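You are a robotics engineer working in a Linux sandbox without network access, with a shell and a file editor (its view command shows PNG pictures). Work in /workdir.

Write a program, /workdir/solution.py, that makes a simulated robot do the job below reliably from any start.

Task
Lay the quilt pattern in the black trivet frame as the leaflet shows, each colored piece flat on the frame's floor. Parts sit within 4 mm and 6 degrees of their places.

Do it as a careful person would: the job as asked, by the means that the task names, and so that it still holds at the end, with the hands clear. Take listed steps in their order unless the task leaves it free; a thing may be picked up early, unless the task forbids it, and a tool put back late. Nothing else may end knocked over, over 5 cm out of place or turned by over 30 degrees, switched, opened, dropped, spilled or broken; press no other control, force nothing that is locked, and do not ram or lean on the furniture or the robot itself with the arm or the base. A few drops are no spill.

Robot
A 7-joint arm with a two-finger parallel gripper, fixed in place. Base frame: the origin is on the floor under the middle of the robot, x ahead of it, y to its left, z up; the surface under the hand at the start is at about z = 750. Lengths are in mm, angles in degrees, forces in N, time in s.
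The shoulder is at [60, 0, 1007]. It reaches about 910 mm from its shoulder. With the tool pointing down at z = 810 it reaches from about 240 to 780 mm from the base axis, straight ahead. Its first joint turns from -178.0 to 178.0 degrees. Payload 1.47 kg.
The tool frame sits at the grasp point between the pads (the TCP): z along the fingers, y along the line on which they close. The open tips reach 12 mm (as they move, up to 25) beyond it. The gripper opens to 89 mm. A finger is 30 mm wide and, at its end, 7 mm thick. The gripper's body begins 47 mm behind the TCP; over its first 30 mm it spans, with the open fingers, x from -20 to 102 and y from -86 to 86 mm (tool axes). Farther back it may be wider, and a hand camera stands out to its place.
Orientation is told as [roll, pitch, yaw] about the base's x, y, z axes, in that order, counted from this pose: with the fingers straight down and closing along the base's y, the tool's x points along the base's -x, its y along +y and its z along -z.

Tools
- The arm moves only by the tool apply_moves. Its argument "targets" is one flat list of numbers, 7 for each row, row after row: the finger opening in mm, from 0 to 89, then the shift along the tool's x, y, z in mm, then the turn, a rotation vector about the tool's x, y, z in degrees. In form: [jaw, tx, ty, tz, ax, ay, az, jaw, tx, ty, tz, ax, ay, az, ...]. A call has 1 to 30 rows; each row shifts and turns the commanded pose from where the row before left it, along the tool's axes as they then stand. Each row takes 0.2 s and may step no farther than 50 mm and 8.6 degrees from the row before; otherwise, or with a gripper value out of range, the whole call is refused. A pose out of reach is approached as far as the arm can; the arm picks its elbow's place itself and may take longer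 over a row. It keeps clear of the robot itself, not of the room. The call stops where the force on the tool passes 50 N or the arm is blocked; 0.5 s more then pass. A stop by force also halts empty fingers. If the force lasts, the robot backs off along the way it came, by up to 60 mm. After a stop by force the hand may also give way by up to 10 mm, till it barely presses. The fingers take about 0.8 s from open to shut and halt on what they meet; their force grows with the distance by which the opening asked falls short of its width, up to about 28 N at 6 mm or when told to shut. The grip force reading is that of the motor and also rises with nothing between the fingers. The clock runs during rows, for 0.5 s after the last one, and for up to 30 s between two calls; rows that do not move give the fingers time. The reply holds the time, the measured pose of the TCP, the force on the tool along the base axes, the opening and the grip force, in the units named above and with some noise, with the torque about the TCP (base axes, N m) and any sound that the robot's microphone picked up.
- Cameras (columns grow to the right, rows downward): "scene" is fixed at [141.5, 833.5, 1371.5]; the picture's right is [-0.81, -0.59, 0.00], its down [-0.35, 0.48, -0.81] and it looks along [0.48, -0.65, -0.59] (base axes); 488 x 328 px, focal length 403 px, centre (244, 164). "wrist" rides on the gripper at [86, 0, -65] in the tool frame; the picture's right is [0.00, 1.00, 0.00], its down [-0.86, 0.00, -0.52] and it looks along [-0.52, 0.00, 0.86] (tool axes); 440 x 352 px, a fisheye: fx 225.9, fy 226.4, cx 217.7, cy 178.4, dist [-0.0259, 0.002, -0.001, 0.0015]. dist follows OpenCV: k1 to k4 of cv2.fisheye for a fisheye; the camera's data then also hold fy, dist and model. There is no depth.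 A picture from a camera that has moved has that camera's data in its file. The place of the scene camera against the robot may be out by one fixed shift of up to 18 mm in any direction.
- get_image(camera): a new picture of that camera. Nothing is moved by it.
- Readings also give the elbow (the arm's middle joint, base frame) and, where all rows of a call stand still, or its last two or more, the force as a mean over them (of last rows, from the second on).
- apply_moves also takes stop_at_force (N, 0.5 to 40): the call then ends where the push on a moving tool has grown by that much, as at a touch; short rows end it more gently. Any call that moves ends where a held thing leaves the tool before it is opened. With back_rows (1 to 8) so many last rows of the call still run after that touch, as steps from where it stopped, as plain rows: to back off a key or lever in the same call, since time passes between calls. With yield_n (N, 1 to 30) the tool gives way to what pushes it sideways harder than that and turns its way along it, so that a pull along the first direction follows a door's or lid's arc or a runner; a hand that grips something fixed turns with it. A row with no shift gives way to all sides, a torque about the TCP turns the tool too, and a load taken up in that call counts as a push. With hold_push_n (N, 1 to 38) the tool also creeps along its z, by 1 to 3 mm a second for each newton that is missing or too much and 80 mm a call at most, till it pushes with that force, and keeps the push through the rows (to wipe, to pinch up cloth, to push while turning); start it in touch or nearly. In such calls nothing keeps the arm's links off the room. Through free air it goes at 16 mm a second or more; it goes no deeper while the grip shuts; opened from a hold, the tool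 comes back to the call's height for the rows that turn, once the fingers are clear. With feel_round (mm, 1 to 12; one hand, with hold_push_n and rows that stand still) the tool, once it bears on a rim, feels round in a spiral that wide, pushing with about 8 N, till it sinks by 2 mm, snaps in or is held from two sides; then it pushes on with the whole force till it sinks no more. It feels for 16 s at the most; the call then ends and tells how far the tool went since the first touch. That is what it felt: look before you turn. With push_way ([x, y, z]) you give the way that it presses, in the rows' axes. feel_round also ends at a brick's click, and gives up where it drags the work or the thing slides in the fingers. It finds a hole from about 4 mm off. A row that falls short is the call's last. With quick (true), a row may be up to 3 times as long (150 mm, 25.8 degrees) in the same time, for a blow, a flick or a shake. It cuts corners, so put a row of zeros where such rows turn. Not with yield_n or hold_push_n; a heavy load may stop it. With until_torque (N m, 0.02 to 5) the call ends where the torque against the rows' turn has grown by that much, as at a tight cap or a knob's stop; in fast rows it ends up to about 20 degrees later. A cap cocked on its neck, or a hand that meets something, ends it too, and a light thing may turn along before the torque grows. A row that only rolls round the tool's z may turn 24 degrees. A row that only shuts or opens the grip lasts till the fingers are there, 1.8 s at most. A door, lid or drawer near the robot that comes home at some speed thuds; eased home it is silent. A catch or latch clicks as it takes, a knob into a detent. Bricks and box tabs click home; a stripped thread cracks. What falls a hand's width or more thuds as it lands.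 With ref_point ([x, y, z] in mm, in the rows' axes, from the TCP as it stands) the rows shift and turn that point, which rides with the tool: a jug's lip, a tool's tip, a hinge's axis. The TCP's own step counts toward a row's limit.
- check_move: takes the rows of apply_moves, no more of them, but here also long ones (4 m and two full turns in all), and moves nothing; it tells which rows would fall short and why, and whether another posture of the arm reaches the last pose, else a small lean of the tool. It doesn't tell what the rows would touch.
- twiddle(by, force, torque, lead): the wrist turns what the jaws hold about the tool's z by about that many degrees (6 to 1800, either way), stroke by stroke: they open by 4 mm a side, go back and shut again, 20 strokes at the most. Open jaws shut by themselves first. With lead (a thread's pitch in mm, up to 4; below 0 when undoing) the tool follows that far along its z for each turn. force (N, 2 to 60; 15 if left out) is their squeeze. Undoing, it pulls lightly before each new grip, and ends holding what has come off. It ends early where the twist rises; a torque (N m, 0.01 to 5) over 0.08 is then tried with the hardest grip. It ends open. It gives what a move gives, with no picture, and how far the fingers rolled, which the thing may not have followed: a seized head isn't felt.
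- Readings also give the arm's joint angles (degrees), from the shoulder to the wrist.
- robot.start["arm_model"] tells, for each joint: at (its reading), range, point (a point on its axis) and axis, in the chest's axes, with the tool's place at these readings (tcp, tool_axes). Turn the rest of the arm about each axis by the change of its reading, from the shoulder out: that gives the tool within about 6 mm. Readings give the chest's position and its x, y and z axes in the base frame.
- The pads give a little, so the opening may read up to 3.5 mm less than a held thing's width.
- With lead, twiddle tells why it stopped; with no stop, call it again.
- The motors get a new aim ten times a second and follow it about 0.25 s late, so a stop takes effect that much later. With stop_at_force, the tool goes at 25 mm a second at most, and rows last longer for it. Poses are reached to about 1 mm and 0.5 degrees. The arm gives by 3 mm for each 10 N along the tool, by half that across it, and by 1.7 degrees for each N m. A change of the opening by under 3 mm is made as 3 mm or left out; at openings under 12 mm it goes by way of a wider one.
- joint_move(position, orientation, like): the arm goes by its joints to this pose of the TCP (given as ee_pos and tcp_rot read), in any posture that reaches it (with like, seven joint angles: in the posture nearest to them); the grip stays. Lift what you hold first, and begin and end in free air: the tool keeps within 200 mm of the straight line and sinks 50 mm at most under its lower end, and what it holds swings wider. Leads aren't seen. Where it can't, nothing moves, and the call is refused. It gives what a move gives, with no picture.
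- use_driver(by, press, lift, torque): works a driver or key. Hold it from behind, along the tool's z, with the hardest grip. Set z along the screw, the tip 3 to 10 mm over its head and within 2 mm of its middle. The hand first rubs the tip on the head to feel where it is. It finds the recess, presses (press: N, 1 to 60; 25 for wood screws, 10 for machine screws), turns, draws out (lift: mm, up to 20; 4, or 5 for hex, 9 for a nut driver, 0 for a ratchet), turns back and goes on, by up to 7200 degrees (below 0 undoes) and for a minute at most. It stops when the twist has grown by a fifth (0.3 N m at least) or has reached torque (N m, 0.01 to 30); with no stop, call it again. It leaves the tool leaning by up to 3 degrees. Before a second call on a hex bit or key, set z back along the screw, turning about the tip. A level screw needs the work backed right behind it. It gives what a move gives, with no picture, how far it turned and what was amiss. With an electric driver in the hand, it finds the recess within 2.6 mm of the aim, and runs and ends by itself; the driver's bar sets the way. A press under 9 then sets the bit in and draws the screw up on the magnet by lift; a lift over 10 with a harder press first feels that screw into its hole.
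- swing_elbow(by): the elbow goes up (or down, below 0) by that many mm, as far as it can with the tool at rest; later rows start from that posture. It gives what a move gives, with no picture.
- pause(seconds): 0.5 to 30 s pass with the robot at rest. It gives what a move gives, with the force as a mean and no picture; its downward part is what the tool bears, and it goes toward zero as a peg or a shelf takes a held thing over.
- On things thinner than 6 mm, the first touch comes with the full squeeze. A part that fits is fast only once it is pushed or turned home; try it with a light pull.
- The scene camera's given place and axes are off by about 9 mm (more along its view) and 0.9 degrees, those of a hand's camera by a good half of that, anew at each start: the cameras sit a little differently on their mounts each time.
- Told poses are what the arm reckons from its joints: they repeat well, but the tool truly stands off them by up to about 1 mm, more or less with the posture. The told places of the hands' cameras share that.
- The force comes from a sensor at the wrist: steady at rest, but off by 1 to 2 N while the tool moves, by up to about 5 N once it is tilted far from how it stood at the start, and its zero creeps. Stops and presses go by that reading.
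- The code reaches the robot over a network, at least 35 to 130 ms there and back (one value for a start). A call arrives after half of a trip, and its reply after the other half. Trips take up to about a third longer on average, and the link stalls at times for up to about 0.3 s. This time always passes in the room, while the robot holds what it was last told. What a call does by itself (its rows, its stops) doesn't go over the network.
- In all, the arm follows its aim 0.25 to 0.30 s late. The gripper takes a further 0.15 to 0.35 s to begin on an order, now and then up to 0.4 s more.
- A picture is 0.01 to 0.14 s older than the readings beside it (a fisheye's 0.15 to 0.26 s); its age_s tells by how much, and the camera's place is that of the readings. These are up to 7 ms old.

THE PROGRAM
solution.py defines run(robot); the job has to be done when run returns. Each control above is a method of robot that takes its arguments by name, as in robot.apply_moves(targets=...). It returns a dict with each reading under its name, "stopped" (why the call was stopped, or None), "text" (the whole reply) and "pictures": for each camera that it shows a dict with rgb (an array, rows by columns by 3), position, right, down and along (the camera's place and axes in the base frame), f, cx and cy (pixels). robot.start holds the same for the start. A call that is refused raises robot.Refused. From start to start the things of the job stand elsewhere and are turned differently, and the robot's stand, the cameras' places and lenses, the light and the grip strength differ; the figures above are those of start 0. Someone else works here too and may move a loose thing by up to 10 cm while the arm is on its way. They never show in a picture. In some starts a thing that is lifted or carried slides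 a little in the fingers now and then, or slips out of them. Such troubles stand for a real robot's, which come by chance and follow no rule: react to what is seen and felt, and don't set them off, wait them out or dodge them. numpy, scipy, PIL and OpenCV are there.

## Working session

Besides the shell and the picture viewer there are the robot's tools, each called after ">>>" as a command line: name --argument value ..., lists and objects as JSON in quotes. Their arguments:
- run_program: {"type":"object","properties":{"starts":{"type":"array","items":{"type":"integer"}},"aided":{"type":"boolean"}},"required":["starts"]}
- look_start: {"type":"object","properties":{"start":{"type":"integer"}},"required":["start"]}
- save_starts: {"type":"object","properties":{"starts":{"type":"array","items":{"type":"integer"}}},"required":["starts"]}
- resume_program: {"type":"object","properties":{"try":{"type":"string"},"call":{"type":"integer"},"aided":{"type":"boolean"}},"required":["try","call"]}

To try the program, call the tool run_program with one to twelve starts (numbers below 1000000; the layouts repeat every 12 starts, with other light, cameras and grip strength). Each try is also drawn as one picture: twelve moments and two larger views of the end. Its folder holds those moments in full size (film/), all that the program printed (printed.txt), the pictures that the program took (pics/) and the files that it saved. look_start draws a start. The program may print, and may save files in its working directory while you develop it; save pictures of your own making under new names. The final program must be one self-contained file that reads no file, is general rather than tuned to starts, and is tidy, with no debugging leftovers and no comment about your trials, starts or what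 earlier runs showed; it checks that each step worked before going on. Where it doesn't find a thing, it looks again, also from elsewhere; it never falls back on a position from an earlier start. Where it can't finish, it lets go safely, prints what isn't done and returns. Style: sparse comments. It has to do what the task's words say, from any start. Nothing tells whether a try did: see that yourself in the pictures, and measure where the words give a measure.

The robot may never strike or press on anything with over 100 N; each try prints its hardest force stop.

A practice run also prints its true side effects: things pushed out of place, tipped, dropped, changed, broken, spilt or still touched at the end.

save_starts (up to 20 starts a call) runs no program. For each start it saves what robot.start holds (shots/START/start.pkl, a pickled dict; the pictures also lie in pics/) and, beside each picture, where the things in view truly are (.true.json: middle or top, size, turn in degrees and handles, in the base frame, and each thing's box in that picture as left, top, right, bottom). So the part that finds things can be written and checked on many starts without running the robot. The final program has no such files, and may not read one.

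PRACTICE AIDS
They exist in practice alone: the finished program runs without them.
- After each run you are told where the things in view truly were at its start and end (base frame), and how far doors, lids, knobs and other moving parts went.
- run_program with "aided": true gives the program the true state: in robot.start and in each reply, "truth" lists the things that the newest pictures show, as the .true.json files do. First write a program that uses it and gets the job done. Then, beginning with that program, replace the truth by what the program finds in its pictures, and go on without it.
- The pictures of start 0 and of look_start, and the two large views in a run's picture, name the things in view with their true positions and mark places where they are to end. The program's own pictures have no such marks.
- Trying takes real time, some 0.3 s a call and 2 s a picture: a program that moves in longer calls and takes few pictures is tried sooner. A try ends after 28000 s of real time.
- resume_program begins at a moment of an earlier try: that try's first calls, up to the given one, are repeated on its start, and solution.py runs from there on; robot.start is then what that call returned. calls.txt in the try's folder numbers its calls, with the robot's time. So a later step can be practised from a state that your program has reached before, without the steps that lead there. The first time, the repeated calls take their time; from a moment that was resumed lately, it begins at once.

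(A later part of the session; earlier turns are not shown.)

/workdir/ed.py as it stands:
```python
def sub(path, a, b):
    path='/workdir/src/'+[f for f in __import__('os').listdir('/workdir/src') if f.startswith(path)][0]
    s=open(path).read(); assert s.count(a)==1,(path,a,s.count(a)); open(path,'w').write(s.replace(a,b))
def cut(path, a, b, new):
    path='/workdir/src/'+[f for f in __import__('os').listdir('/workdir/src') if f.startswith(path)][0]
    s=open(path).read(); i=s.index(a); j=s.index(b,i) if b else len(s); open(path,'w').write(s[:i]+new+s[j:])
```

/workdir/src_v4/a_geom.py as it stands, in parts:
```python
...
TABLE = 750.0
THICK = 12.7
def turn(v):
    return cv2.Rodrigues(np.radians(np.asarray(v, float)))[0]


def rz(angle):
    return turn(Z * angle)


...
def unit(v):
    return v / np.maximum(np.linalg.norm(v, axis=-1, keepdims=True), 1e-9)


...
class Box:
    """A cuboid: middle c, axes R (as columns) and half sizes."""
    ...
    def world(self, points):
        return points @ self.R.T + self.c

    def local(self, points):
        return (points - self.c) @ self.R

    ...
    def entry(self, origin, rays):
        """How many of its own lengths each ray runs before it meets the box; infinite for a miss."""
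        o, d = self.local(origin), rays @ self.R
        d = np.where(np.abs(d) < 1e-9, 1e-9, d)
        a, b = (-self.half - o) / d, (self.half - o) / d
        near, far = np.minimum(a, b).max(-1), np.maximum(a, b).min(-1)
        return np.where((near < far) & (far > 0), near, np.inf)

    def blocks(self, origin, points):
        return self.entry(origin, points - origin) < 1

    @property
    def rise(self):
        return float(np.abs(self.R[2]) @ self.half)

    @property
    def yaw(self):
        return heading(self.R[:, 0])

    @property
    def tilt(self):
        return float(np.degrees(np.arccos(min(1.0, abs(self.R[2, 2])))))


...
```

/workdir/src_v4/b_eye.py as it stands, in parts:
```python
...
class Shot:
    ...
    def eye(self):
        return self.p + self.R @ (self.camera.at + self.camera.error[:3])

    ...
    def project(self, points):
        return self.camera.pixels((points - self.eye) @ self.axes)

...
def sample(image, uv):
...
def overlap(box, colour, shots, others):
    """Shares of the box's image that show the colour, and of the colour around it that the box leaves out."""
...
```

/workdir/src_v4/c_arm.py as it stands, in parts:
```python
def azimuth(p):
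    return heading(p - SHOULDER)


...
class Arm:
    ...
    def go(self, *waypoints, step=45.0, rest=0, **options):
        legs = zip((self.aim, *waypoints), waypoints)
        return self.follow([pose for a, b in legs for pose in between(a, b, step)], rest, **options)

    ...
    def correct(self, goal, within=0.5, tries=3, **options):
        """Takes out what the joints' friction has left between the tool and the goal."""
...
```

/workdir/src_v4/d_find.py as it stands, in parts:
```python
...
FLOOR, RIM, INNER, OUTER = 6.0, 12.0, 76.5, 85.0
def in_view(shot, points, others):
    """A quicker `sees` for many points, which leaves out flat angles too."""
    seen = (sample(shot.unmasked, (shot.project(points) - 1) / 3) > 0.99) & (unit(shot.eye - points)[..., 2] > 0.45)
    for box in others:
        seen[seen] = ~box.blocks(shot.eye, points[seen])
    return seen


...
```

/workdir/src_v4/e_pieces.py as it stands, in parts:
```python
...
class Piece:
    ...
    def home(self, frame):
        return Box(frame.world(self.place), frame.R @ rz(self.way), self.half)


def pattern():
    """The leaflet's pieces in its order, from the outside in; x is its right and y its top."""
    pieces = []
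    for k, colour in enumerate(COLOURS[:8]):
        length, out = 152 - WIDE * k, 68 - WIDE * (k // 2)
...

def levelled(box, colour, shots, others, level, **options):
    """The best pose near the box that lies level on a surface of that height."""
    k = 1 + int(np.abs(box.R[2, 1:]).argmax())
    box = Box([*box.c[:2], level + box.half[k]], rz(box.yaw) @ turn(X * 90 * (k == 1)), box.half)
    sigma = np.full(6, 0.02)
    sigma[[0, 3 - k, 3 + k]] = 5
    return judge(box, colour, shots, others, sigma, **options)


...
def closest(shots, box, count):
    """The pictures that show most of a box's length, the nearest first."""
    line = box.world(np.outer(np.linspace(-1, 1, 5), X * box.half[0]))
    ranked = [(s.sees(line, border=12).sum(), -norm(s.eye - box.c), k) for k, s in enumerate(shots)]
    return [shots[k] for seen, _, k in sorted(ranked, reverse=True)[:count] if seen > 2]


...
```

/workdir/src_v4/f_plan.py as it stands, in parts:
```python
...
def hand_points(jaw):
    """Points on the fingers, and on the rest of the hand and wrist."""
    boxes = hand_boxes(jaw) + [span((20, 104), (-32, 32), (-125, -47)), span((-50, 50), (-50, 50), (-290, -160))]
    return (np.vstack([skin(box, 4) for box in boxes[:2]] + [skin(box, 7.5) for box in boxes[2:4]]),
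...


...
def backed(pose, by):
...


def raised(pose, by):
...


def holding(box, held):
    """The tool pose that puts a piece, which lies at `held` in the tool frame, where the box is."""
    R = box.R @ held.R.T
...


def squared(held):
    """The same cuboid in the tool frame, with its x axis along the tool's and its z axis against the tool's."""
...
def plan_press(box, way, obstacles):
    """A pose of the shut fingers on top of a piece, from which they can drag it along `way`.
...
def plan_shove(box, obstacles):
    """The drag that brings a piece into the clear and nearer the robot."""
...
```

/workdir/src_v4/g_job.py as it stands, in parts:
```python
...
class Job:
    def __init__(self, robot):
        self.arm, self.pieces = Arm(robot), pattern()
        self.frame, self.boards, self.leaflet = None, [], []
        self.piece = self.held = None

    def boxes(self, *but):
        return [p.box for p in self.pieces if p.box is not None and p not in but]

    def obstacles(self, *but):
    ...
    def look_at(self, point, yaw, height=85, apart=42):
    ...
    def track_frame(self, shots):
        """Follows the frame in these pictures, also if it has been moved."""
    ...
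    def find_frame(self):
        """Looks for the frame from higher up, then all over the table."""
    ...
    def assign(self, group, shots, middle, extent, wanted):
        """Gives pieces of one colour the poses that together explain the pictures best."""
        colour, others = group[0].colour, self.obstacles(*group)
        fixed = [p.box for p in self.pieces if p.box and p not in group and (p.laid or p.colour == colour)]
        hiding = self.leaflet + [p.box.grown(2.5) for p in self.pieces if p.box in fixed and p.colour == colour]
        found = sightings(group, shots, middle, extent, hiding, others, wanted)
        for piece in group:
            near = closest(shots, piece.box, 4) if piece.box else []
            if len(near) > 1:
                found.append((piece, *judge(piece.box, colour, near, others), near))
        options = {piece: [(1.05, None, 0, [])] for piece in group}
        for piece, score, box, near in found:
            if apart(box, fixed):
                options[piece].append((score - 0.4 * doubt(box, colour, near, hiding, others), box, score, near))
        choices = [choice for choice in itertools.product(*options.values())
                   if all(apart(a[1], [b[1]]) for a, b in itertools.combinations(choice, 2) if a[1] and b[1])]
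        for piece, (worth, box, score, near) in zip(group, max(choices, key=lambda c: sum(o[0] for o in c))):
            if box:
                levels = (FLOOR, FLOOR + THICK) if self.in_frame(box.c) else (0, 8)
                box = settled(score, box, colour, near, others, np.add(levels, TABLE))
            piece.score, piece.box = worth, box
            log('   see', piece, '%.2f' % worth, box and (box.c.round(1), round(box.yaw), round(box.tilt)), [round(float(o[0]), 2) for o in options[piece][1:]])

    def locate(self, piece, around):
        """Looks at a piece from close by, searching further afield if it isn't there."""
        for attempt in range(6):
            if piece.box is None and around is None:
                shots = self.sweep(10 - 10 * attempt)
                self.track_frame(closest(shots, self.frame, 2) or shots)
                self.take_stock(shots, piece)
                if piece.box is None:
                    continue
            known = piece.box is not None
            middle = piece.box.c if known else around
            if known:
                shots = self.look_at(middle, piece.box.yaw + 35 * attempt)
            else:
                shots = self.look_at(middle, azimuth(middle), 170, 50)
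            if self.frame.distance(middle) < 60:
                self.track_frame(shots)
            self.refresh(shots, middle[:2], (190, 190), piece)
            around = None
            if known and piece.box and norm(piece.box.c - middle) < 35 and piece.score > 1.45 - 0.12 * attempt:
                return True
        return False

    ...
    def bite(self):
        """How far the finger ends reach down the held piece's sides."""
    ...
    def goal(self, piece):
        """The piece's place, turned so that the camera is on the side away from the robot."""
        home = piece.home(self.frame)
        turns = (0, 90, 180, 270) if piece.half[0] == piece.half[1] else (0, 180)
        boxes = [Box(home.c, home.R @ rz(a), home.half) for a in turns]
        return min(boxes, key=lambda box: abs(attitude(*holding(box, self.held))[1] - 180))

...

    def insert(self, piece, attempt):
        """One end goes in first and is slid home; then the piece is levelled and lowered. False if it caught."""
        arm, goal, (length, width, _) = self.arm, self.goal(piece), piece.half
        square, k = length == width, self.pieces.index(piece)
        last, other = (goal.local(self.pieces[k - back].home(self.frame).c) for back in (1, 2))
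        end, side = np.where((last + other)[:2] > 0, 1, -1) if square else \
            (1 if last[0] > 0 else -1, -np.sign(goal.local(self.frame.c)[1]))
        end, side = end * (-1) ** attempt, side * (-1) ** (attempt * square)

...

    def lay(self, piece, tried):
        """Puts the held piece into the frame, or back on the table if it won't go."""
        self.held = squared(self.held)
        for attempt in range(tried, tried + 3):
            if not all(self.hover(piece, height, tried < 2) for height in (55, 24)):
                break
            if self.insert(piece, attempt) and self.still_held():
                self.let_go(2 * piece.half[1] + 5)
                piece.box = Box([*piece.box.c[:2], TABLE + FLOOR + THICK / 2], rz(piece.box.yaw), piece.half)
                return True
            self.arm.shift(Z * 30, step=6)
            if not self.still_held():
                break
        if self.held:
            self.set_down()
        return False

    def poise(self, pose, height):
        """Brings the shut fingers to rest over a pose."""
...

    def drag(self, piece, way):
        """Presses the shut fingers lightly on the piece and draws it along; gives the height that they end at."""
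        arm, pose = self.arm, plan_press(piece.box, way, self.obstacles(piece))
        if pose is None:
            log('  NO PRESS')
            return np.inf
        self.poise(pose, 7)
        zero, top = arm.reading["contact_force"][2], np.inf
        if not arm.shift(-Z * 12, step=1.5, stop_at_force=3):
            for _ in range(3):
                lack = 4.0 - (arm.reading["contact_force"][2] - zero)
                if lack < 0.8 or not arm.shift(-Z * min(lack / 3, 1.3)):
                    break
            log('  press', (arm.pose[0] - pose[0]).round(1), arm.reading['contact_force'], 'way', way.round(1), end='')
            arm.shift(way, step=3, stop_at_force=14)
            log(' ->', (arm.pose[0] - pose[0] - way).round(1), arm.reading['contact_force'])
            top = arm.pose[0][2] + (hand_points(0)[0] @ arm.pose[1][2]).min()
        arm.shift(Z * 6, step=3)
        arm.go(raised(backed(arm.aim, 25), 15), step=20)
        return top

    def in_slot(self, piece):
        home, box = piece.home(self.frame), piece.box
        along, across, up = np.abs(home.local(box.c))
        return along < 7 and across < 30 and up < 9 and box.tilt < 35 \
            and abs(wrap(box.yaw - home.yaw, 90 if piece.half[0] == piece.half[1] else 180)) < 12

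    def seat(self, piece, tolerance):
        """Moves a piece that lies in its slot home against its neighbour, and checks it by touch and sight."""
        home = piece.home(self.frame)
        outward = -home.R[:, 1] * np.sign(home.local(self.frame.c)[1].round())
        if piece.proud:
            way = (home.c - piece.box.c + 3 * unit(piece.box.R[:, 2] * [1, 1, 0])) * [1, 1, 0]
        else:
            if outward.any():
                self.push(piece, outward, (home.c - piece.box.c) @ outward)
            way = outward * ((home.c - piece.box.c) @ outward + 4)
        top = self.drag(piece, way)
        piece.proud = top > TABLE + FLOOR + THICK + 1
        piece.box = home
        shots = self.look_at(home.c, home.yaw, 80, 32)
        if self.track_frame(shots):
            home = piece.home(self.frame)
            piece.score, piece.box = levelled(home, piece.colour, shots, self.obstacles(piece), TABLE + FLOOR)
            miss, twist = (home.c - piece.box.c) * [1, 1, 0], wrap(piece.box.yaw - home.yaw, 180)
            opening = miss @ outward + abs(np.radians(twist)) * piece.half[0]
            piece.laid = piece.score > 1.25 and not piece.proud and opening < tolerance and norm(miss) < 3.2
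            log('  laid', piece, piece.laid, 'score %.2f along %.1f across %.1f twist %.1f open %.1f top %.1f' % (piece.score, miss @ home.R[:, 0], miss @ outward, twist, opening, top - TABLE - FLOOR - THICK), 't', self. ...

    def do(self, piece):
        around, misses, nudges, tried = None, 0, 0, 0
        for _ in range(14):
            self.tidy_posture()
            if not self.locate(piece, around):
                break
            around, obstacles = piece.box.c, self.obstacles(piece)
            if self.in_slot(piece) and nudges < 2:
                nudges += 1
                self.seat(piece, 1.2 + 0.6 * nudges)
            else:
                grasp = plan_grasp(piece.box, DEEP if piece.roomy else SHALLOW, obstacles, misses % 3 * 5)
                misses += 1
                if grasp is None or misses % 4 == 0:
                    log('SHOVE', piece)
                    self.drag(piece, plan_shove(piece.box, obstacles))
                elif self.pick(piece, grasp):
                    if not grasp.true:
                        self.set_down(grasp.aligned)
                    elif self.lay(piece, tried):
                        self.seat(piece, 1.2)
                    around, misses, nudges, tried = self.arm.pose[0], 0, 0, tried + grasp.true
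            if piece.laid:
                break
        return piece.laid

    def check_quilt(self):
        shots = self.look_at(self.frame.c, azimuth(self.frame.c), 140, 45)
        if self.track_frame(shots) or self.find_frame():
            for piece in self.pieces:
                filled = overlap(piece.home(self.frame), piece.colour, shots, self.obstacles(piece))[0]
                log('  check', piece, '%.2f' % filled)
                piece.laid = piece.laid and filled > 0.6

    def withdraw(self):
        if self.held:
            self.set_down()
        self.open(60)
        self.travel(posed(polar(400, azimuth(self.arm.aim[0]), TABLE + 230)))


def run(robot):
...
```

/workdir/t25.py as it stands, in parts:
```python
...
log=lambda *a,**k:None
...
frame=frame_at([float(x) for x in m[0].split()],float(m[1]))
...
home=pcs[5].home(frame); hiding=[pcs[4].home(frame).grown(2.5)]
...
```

```bash
cd /workdir && grep -n -m1 -B12 -A8 "laid purple 152 mm piece False" runs/022_start9/debug.txt | cut -c1-170; for d in runs/0{16,17,21,22}_start*; do echo $d $(grep -o "top [-0-9.]*" $d/debug.txt | awk '{print $2}' | sort -n | sed -n '1p;$p'); done; cat > p.py <<'E'
from ed import *
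sub('d', '''    """A quicker `sees` for many points, which leaves out flat angles too."""
    seen = (sample(shot.unmasked, (shot.project(points) - 1) / 3) > 0.99) & (unit(shot.eye - points)[..., 2] > 0.45)
    for box in others:
        seen[seen] = ~box.blocks(shot.eye, points[seen])
''', '''    """A quicker `sees` for many points; it leaves out flat angles and points with the others behind them too."""
    rays = unit(points - shot.eye)
    seen = (sample(shot.unmasked, (shot.project(points) - 1) / 3) > 0.99) & (rays[..., 2] < -0.45)
    for box in others:
        seen[seen] = box.entry(shot.eye, rays[seen]) > (TABLE - shot.eye[2]) / rays[seen][:, 2]
''')
sub('e', '''def levelled(box, colour, shots, others, level, **options):
    """The best pose near the box that lies level on a surface of that height."""''', '''def levelled(box, colour, shots, others, level, lengthwise=5, **options):
    """The best pose near the box that lies level on a surface of that height."""''')
sub('e', '''    sigma[[0, 3 - k, 3 + k]] = 5
''', '''    sigma[[0, 3 - k, 3 + k]] = lengthwise, 5, 5
''')
sub('g', '''        options = {piece: [(1.05, None, 0, [])] for piece in group}
''', '''        near = closest(shots, wanted.home(self.frame), 4) if wanted in group else []
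        if len(near) > 1:
            found.append((wanted, *self.fit_in_slot(wanted, near, others), near))
        options = {piece: [(1.05, None, 0, [])] for piece in group}
''')
sub('g', '''    def locate(self, piece, around):''', '''    def fit_in_slot(self, piece, shots, others):
        """The slot fixes the piece's lengthwise place, which like-coloured neighbours would blur."""
        return levelled(piece.home(self.frame), piece.colour, shots, others, TABLE + FLOOR, lengthwise=0.05)

    def locate(self, piece, around):''')
sub('g', '''levelled(home, piece.colour, shots, self.obstacles(piece), TABLE + FLOOR)''', '''self.fit_in_slot(piece, shots, self.obstacles(piece))''')
cut('g', '    def insert(self, piece, attempt):', '    def lay(self, piece, tried):', '''    def slide_in(self, piece, attempt):
        """Beside its place, one end goes in first and is slid home; then the other is lowered. False if it caught."""
        arm, goal, length = self.arm, self.goal(piece), piece.half[0]
        last = self.pieces[self.pieces.index(piece) - 1].home(self.frame)
        end = (1 if goal.local(last.c)[0] > 0 else -1) * (-1) ** attempt
        forward, aside = goal.R[:, 0] * end, -18 * piece.outward(self.frame)

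        def barrier(point):
            return RIM - FLOOR if np.abs(self.frame.local(point)[:2]).max() > INNER - 2 else THICK

        low, high = barrier(goal.c + forward * length), barrier(goal.c - forward * length)
        pitch = max(np.degrees(np.arctan((high - low + 6) / (2 * length))), 1.0)
        pivot = np.array([end * length, 0, 3 - THICK / 2])

        def pose(along, z, tilt):
            R = goal.R @ turn(Y * end * tilt)
            return holding(Box(goal.world(pivot) + aside + forward * along + Z * z - R @ pivot, R, goal.half), self.held)

        above, inside = pose(-2.5, THICK + 3, pitch), pose(-2.5, low - 3.3, pitch)
        arm.go(above, step=6)
        arm.correct(above, within=0.7)
        zero = arm.force
        if not (arm.go(inside, step=2.5, stop_at_force=4) and arm.correct(inside, stop_at_force=4)):
            log('  CAUGHT going in', (arm.pose[0] - inside[0]).round(1))
            return False
        shift, twist = arm.aim[0] - inside[0], arm.aim[1] @ inside[1].T

        def move(along, z, tilt, force=12):
            p, R = pose(along, z, tilt)
            return arm.go((p + shift, twist @ R), step=2.2, stop_at_force=force)

        for along in np.arange(1.2, 6, 0.8):
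            move(along, low - 3.3, pitch)
            push = (zero - arm.force) @ forward
            if push > 2.2:
                break
        along -= push / 5
        if move(along, min(low - 3.3, high - 4), 0):
            move(along - 0.5, -2, 0, force=5)
            log('  slid', round(along, 1), round(push, 1), ((arm.pose[0] - pose(0, 0, 0)[0]) @ np.array([forward, aside / 18, Z]).T).round(1), arm.force)
            if (arm.pose[0] - pose(0, 0, 0)[0])[2] < 2.5:
                return arm.shift(Z * 0.3)
        log('  CAUGHT lowering')
        arm.shift(-1.5 * forward)
        return False

    def lower_in(self, piece, attempt):
        """The last pieces have play to spare: they go straight down until the fingers meet the quilt."""
        arm, goal = self.arm, self.goal(piece)
        p, R = holding(goal, self.held)
        p = p - 2.5 * piece.outward(self.frame) + goal.R @ rz(110 * attempt) @ X * (1.3 if attempt else 0)
        above = raised((p, R), THICK + 3)
        arm.go(above, step=6)
        arm.correct(above)
        arm.shift(-Z * (THICK + 5 - self.bite()), step=2, stop_at_force=7)
        log('  lowered', (goal.R.T @ (arm.pose[0] - p - Z * self.bite())).round(1), arm.force, 'CAUGHT' * int((arm.pose[0] - p)[2] >= self.bite() + 2.5))
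        return (arm.pose[0] - p)[2] < self.bite() + 2.5 and arm.shift(Z * 1.2)

''')
sub('g', '''        self.held = squared(self.held)
        for attempt''', '''        self.held, insert = squared(self.held), self.slide_in if piece.roomy else self.lower_in
        for attempt''')
sub('g', 'if self.insert(piece, attempt) and', 'if insert(piece, attempt) and')
sub('c', '''    @property
    def squeezing(self):''', '''    @property
    def force(self):
        return np.array(self.reading["contact_force"], float)

    @property
    def squeezing(self):''')
sub('e', '''        return Box(frame.world(self.place), frame.R @ rz(self.way), self.half)
''', '''        return Box(frame.world(self.place), frame.R @ rz(self.way), self.half)

    def outward(self, frame):
        """The way across the piece to the nearer wall; none for the middle one."""
        across = 1 - self.way // 90
        return frame.R[:, across] * np.sign(self.place[across])
''')
cut('g', '    def drag(self, piece, way):', '    def in_slot(', '''    def drag(self, piece, way, force=4.0):
        """Presses the shut fingers on the piece and draws it along; gives the height that they end at."""
        arm, pose = self.arm, plan_press(piece.box, way, self.obstacles(piece))
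        if pose is None:
            log('  NO PRESS')
            return np.inf
        self.poise(pose, 7)
        zero, top = arm.force[2], np.inf
        if not arm.shift(-Z * 12, step=1.5, stop_at_force=3):
            for _ in range(4):
                lack = force - (arm.force[2] - zero)
                if lack < 0.8 or not arm.shift(-Z * min(lack / 3, 1.3)):
                    break
            log('  press', (arm.pose[0] - pose[0]).round(1), arm.force, 'way', way.round(1), end='')
            if way.any():
                arm.shift(way, step=3, stop_at_force=14)
            log(' ->', (arm.pose[0] - pose[0] - way).round(1), arm.force)
            top = arm.pose[0][2] + (hand_points(0)[0] @ arm.pose[1][2]).min()
        arm.shift(Z * 9, step=3)
        return top

    def stands_proud(self, top):
        """Whether a piece's top, as felt, lies above those of the pieces laid so far."""
        return top > (np.median(self.tops) + 0.9 if self.tops else TABLE + FLOOR + THICK + 1.8)

    def rise(self):
        self.arm.go(raised(backed(self.arm.aim, 25), 12), step=20)

''')
sub('g', '''        self.piece = self.held = None

    def boxes''', '''        self.piece = self.held = None
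        self.tops = []

    def boxes''')
sub('g', '''        home = piece.home(self.frame)
        outward = -home.R[:, 1] * np.sign(home.local(self.frame.c)[1].round())
''', '''        home, outward = piece.home(self.frame), piece.outward(self.frame)
''')
sub('g', '''        piece.proud = top > TABLE + FLOOR + THICK + 1
        piece.box = home
''', '''        self.rise()
        piece.box, piece.proud = home, self.stands_proud(top)
''')
sub('g', '''            log('  laid', piece''', '''            self.tops += [top] * int(piece.laid)
            log('  laid', piece''')
sub('g', '''                    self.drag(piece, plan_shove(piece.box, obstacles))
''', '''                    self.drag(piece, plan_shove(piece.box, obstacles))
                    self.rise()
''')
cut('g', '    def check_quilt(self):', '    def withdraw(self):', '''    def check_quilt(self):
        """Presses each piece down once more, since later ones may have tipped it, and looks at the whole."""
        for piece in self.pieces:
            piece.box = piece.home(self.frame)
        for piece in reversed(self.pieces):
            piece.laid = any(not self.stands_proud(self.drag(piece, np.zeros(3), force)) for force in (4, 12))
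        self.rise()
        shots = self.look_at(self.frame.c, azimuth(self.frame.c), 140, 45)
        if self.track_frame(shots) or self.find_frame():
            for piece in self.pieces:
                filled = overlap(piece.home(self.frame), piece.colour, shots, self.obstacles(piece))[0]
                log('  check', piece, piece.laid, '%.2f' % filled)
                piece.laid = piece.laid and filled > 0.6

''')
E
python3 p.py && python3 t25.py && sed -n '/def poise/,/def push/p;/def seat/,$p' src/g_job.py
```

```text
25-  width 15.7 True 17.2 err [-0.1  0.2  0.9] [-0.4, -0.1, 0.0] held [ 0.2  0.  23.5]
26-  held 0.82 0.97 [-0.  -0.   0.3  0.  -0.1 -0. ]
27-  frame 1.00 [-0.1 -0.1] -0.0  held 0.87 0.97 [-0.  -0.   0.1  0.   0.   0.1]
28-  frame 0.90 [-0.4  2.1] 0.75      [  1.2 -18.    2.7   1. ] True [  1.6 -17.8   3.5] [-0.3 -0.3 -0.5]
29-      [  2.  -18.    2.7   1. ] True [  2.2 -16.8   3.4] [ 0.1 -0.  -0.2]
30-      [  2.8 -18.    2.7   1. ] True [  3.2 -17.9   3.4] [ 0.4 -0.3 -0.1]
31-      [  3.6 -18.    2.7   1. ] True [  3.2 -17.3   3.4] [1.2 0.3 0.3]
32-      [  4.4 -18.    2.7   1. ] True [  3.2 -17.3   3.4] [2.7 0.2 0.1]
33-      [  3.9 -18.    2.    0. ] True [  3.  -17.6   2.5] [ 3.4 -0.3  0.8]
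34-      [  3.4 -18.   -2.    0. ] True [  3.2 -16.8   0.3] [2.9 0.5 3.6]
35-  push 17.7 of 17.1 [-0.2  0.6 -0.1] [-1.4, 0.2, 0.1] None
36-  press [ 0.3  0.  -0.3] [-1.8, -0.3, 4.2] way [3.9 0.8 0. ] -> [-2.4 -0.6 -0.4] [-0.4, 0.0, 2.8]
37:  frame 0.82 [ 0.2 -2.2] -0.78  laid purple 152 mm piece False score 1.65 along 0.6 across 1.6 twist 0.2 open 1.8 top -0.4 t 169.8
38-  frame 0.95 [0.3 0.2] 0.08   see purple 152 mm piece 1.63 (array([687.8,  95.6, 762.3]), -80, 0) [1.38, 1.01, 1.62, 1.63]
39-  push 2.9 of 1.7 [-0.2 -0.  -0.4] [-1.7, -0.1, 0.3] None
40-  press [ 0.7 -0.5 -0.3] [0.3, -0.9, 3.2] way [3.9 0.7 0. ] -> [ 0.5 -0.1 -0.3] [-1.9, -0.4, 4.4]
41-  frame 1.00 [ 0.1 -0.2] -0.13  laid purple 152 mm piece True score 1.80 along 0.7 across 0.5 twist -0.0 open 0.5 top -0.3 t 193.9
42-   see purple 136 mm piece 1.59 (array([ 576.1, -182.3,  764.4]), 91, 0) [1.19, 1.59]
43-pick purple 136 mm piece true True True lean [ 0.  0. -0.] 110 jaw 23 fill 0.99 0.00
44-  width 15.7 True 16.9 err [-0.1  0.4  0. ] [0.2, -0.2, -0.2] held [ 0.4  0.  24.6]
45-  held 0.89 1.00 [ 0.4 -0.1  0.  -0.  -0.   0.1]
runs/016_start0 -0.4 -0.1
runs/016_start1 -0.3 0.1
runs/017_start2 -0.4 0.0
runs/017_start3 -0.8 -0.1
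runs/017_start4 -0.2 0.3
runs/017_start5 -0.8 -0.1
runs/017_start6 -0.3 0.1
runs/021_start10 0.2 0.6
runs/021_start11 -0.1 0.2
runs/021_start7 -0.2 0.1
runs/021_start8 -0.4 -0.0
runs/021_start9 -0.5 -0.0
runs/022_start10 0.1 0.8
runs/022_start9 -0.5 -0.1
[491.5, 493.0, 494.5, 496.0, 499.6, 501.6, 503.7, 505.8, 507.9, 510.0, 511.9, 513.8, 515.7, 517.5, 521.5, 523.6, 525.7, 527.8, 529.9, 532.0, 533.9, 535.8, 537.7, 539.6, 543.3, 545.2, 547.1, 549.0, 550.9, 553.0, 554.9, 556.8, 558.6, 560.5, 564.3, 566.1, 568.0, 569.9, 571.8, 573.9, 575.8, 577.7, 579.6, 581.5, 585.3, 587.1, 589.0, 590.9, 592.8, 594.9, 596.8, 598.7, 600.6, 602.5]
[(array([609., 132.]), 10, 94, 18)] [605.15 133.36 762.35]
   1.7 [ 1.01  0.04 -0.3   4.18  0.1  -0.17] True 1.0
[(array([628., 130.]), 9, 54, 40)] [605.15 133.36 762.35]
   1.98 [-4.18 -0.84  0.78  1.62  4.31  4.51] False 1.0
   1.81 [39.9   1.53 -2.16 -1.51  1.35  0.58] False 1.8831168831168832
[(array([605., 131.]), 12, 102, 22), (array([886., 151.]), 86, 45, 19)] [605.15 133.36 762.35]
   1.82 [ 1.52  0.72 -0.94 -1.74  0.18 -0.13] True 0.515
   0.46 [268.1  -54.94  18.9   29.28  32.03  63.13] True 1.329268292682927
   0.41 [277.78   5.92  12.54  68.87  54.98  71.12] True 1.0240576496674056
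    def poise(self, pose, height):
        """Brings the shut fingers to rest over a pose."""
        self.open(0)
        if norm(self.arm.aim[0] - pose[0]) > 35:
            self.travel(backed(pose, 30))
        self.arm.go(raised(pose, height), step=8, rest=3)
        self.arm.correct(raised(pose, height), within=0.7)

    def push(self, piece, way, distance):
    def seat(self, piece, tolerance):
        """Moves a piece that lies in its slot home against its neighbour, and checks it by touch and sight."""
        home, outward = piece.home(self.frame), piece.outward(self.frame)
        if piece.proud:
            way = (home.c - piece.box.c + 3 * unit(piece.box.R[:, 2] * [1, 1, 0])) * [1, 1, 0]
        else:
            if outward.any():
                self.push(piece, outward, (home.c - piece.box.c) @ outward)
            way = outward * ((home.c - piece.box.c) @ outward + 4)
        top = self.drag(piece, way)
        self.rise()
        piece.box, piece.proud = home, self.stands_proud(top)
        shots = self.look_at(home.c, home.yaw, 80, 32)
        if self.track_frame(shots):
            home = piece.home(self.frame)
            piece.score, piece.box = self.fit_in_slot(piece, shots, self.obstacles(piece))
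            miss, twist = (home.c - piece.box.c) * [1, 1, 0], wrap(piece.box.yaw - home.yaw, 180)
            opening = miss @ outward + abs(np.radians(twist)) * piece.half[0]
            piece.laid = piece.score > 1.25 and not piece.proud and opening < tolerance and norm(miss) < 3.2
            self.tops += [top] * int(piece.laid)
            log('  laid', piece, piece.laid, 'score %.2f along %.1f across %.1f twist %.1f open %.1f top %.1f' % (piece.score, miss @ home.R[:, 0], miss @ outward, twist, opening, top - TABLE - FLOOR - THICK), 't', self.arm.reading['clock'])

    def do(self, piece):
        around, misses, nudges, tried = None, 0, 0, 0
        for _ in range(14):
            self.tidy_posture()
            if not self.locate(piece, around):
                break
            around, obstacles = piece.box.c, self.obstacles(piece)
            if self.in_slot(piece) and nudges < 2:
                nudges += 1
                self.seat(piece, 1.2 + 0.6 * nudges)
            else:
                grasp = plan_grasp(piece.box, DEEP if piece.roomy else SHALLOW, obstacles, misses % 3 * 5)
                misses += 1
                if grasp is None or misses % 4 == 0:
                    log('SHOVE', piece)
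                    self.drag(piece, plan_shove(piece.box, obstacles))
                    self.rise()
                elif self.pick(piece, grasp):
                    if not grasp.true:
                        self.set_down(grasp.aligned)
                    elif self.lay(piece, tried):
                        self.seat(piece, 1.2)
                    around, misses, nudges, tried = self.arm.pose[0], 0, 0, tried + grasp.true
            if piece.laid:
                break
        return piece.laid

    def check_quilt(self):
        """Presses each piece down once more, since later ones may have tipped it, and looks at the whole."""
        for piece in self.pieces:
            piece.box = piece.home(self.frame)
        for piece in reversed(self.pieces):
            piece.laid = any(not self.stands_proud(self.drag(piece, np.zeros(3), force)) for force in (4, 12))
        self.rise()
        shots = self.look_at(self.frame.c, azimuth(self.frame.c), 140, 45)
        if self.track_frame(shots) or self.find_frame():
            for piece in self.pieces:
                filled = overlap(piece.home(self.frame), piece.colour, shots, self.obstacles(piece))[0]
                log('  check', piece, piece.laid, '%.2f' % filled)
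                piece.laid = piece.laid and filled > 0.6

    def withdraw(self):
        if self.held:
            self.set_down()
        self.open(60)
        self.travel(posed(polar(400, azimuth(self.arm.aim[0]), TABLE + 230)))


def run(robot):
    job = Job(robot)
    try:
        if job.study() and all(job.do(piece) for piece in job.pieces):
            job.check_quilt()
    except robot.Refused as refusal:
        print("A move was refused:", refusal)
    job.withdraw()
    missing = [str(piece) for piece in job.pieces if not piece.laid]
    print("Not laid: " + ", ".join(missing) if missing else "The quilt is laid.")
```

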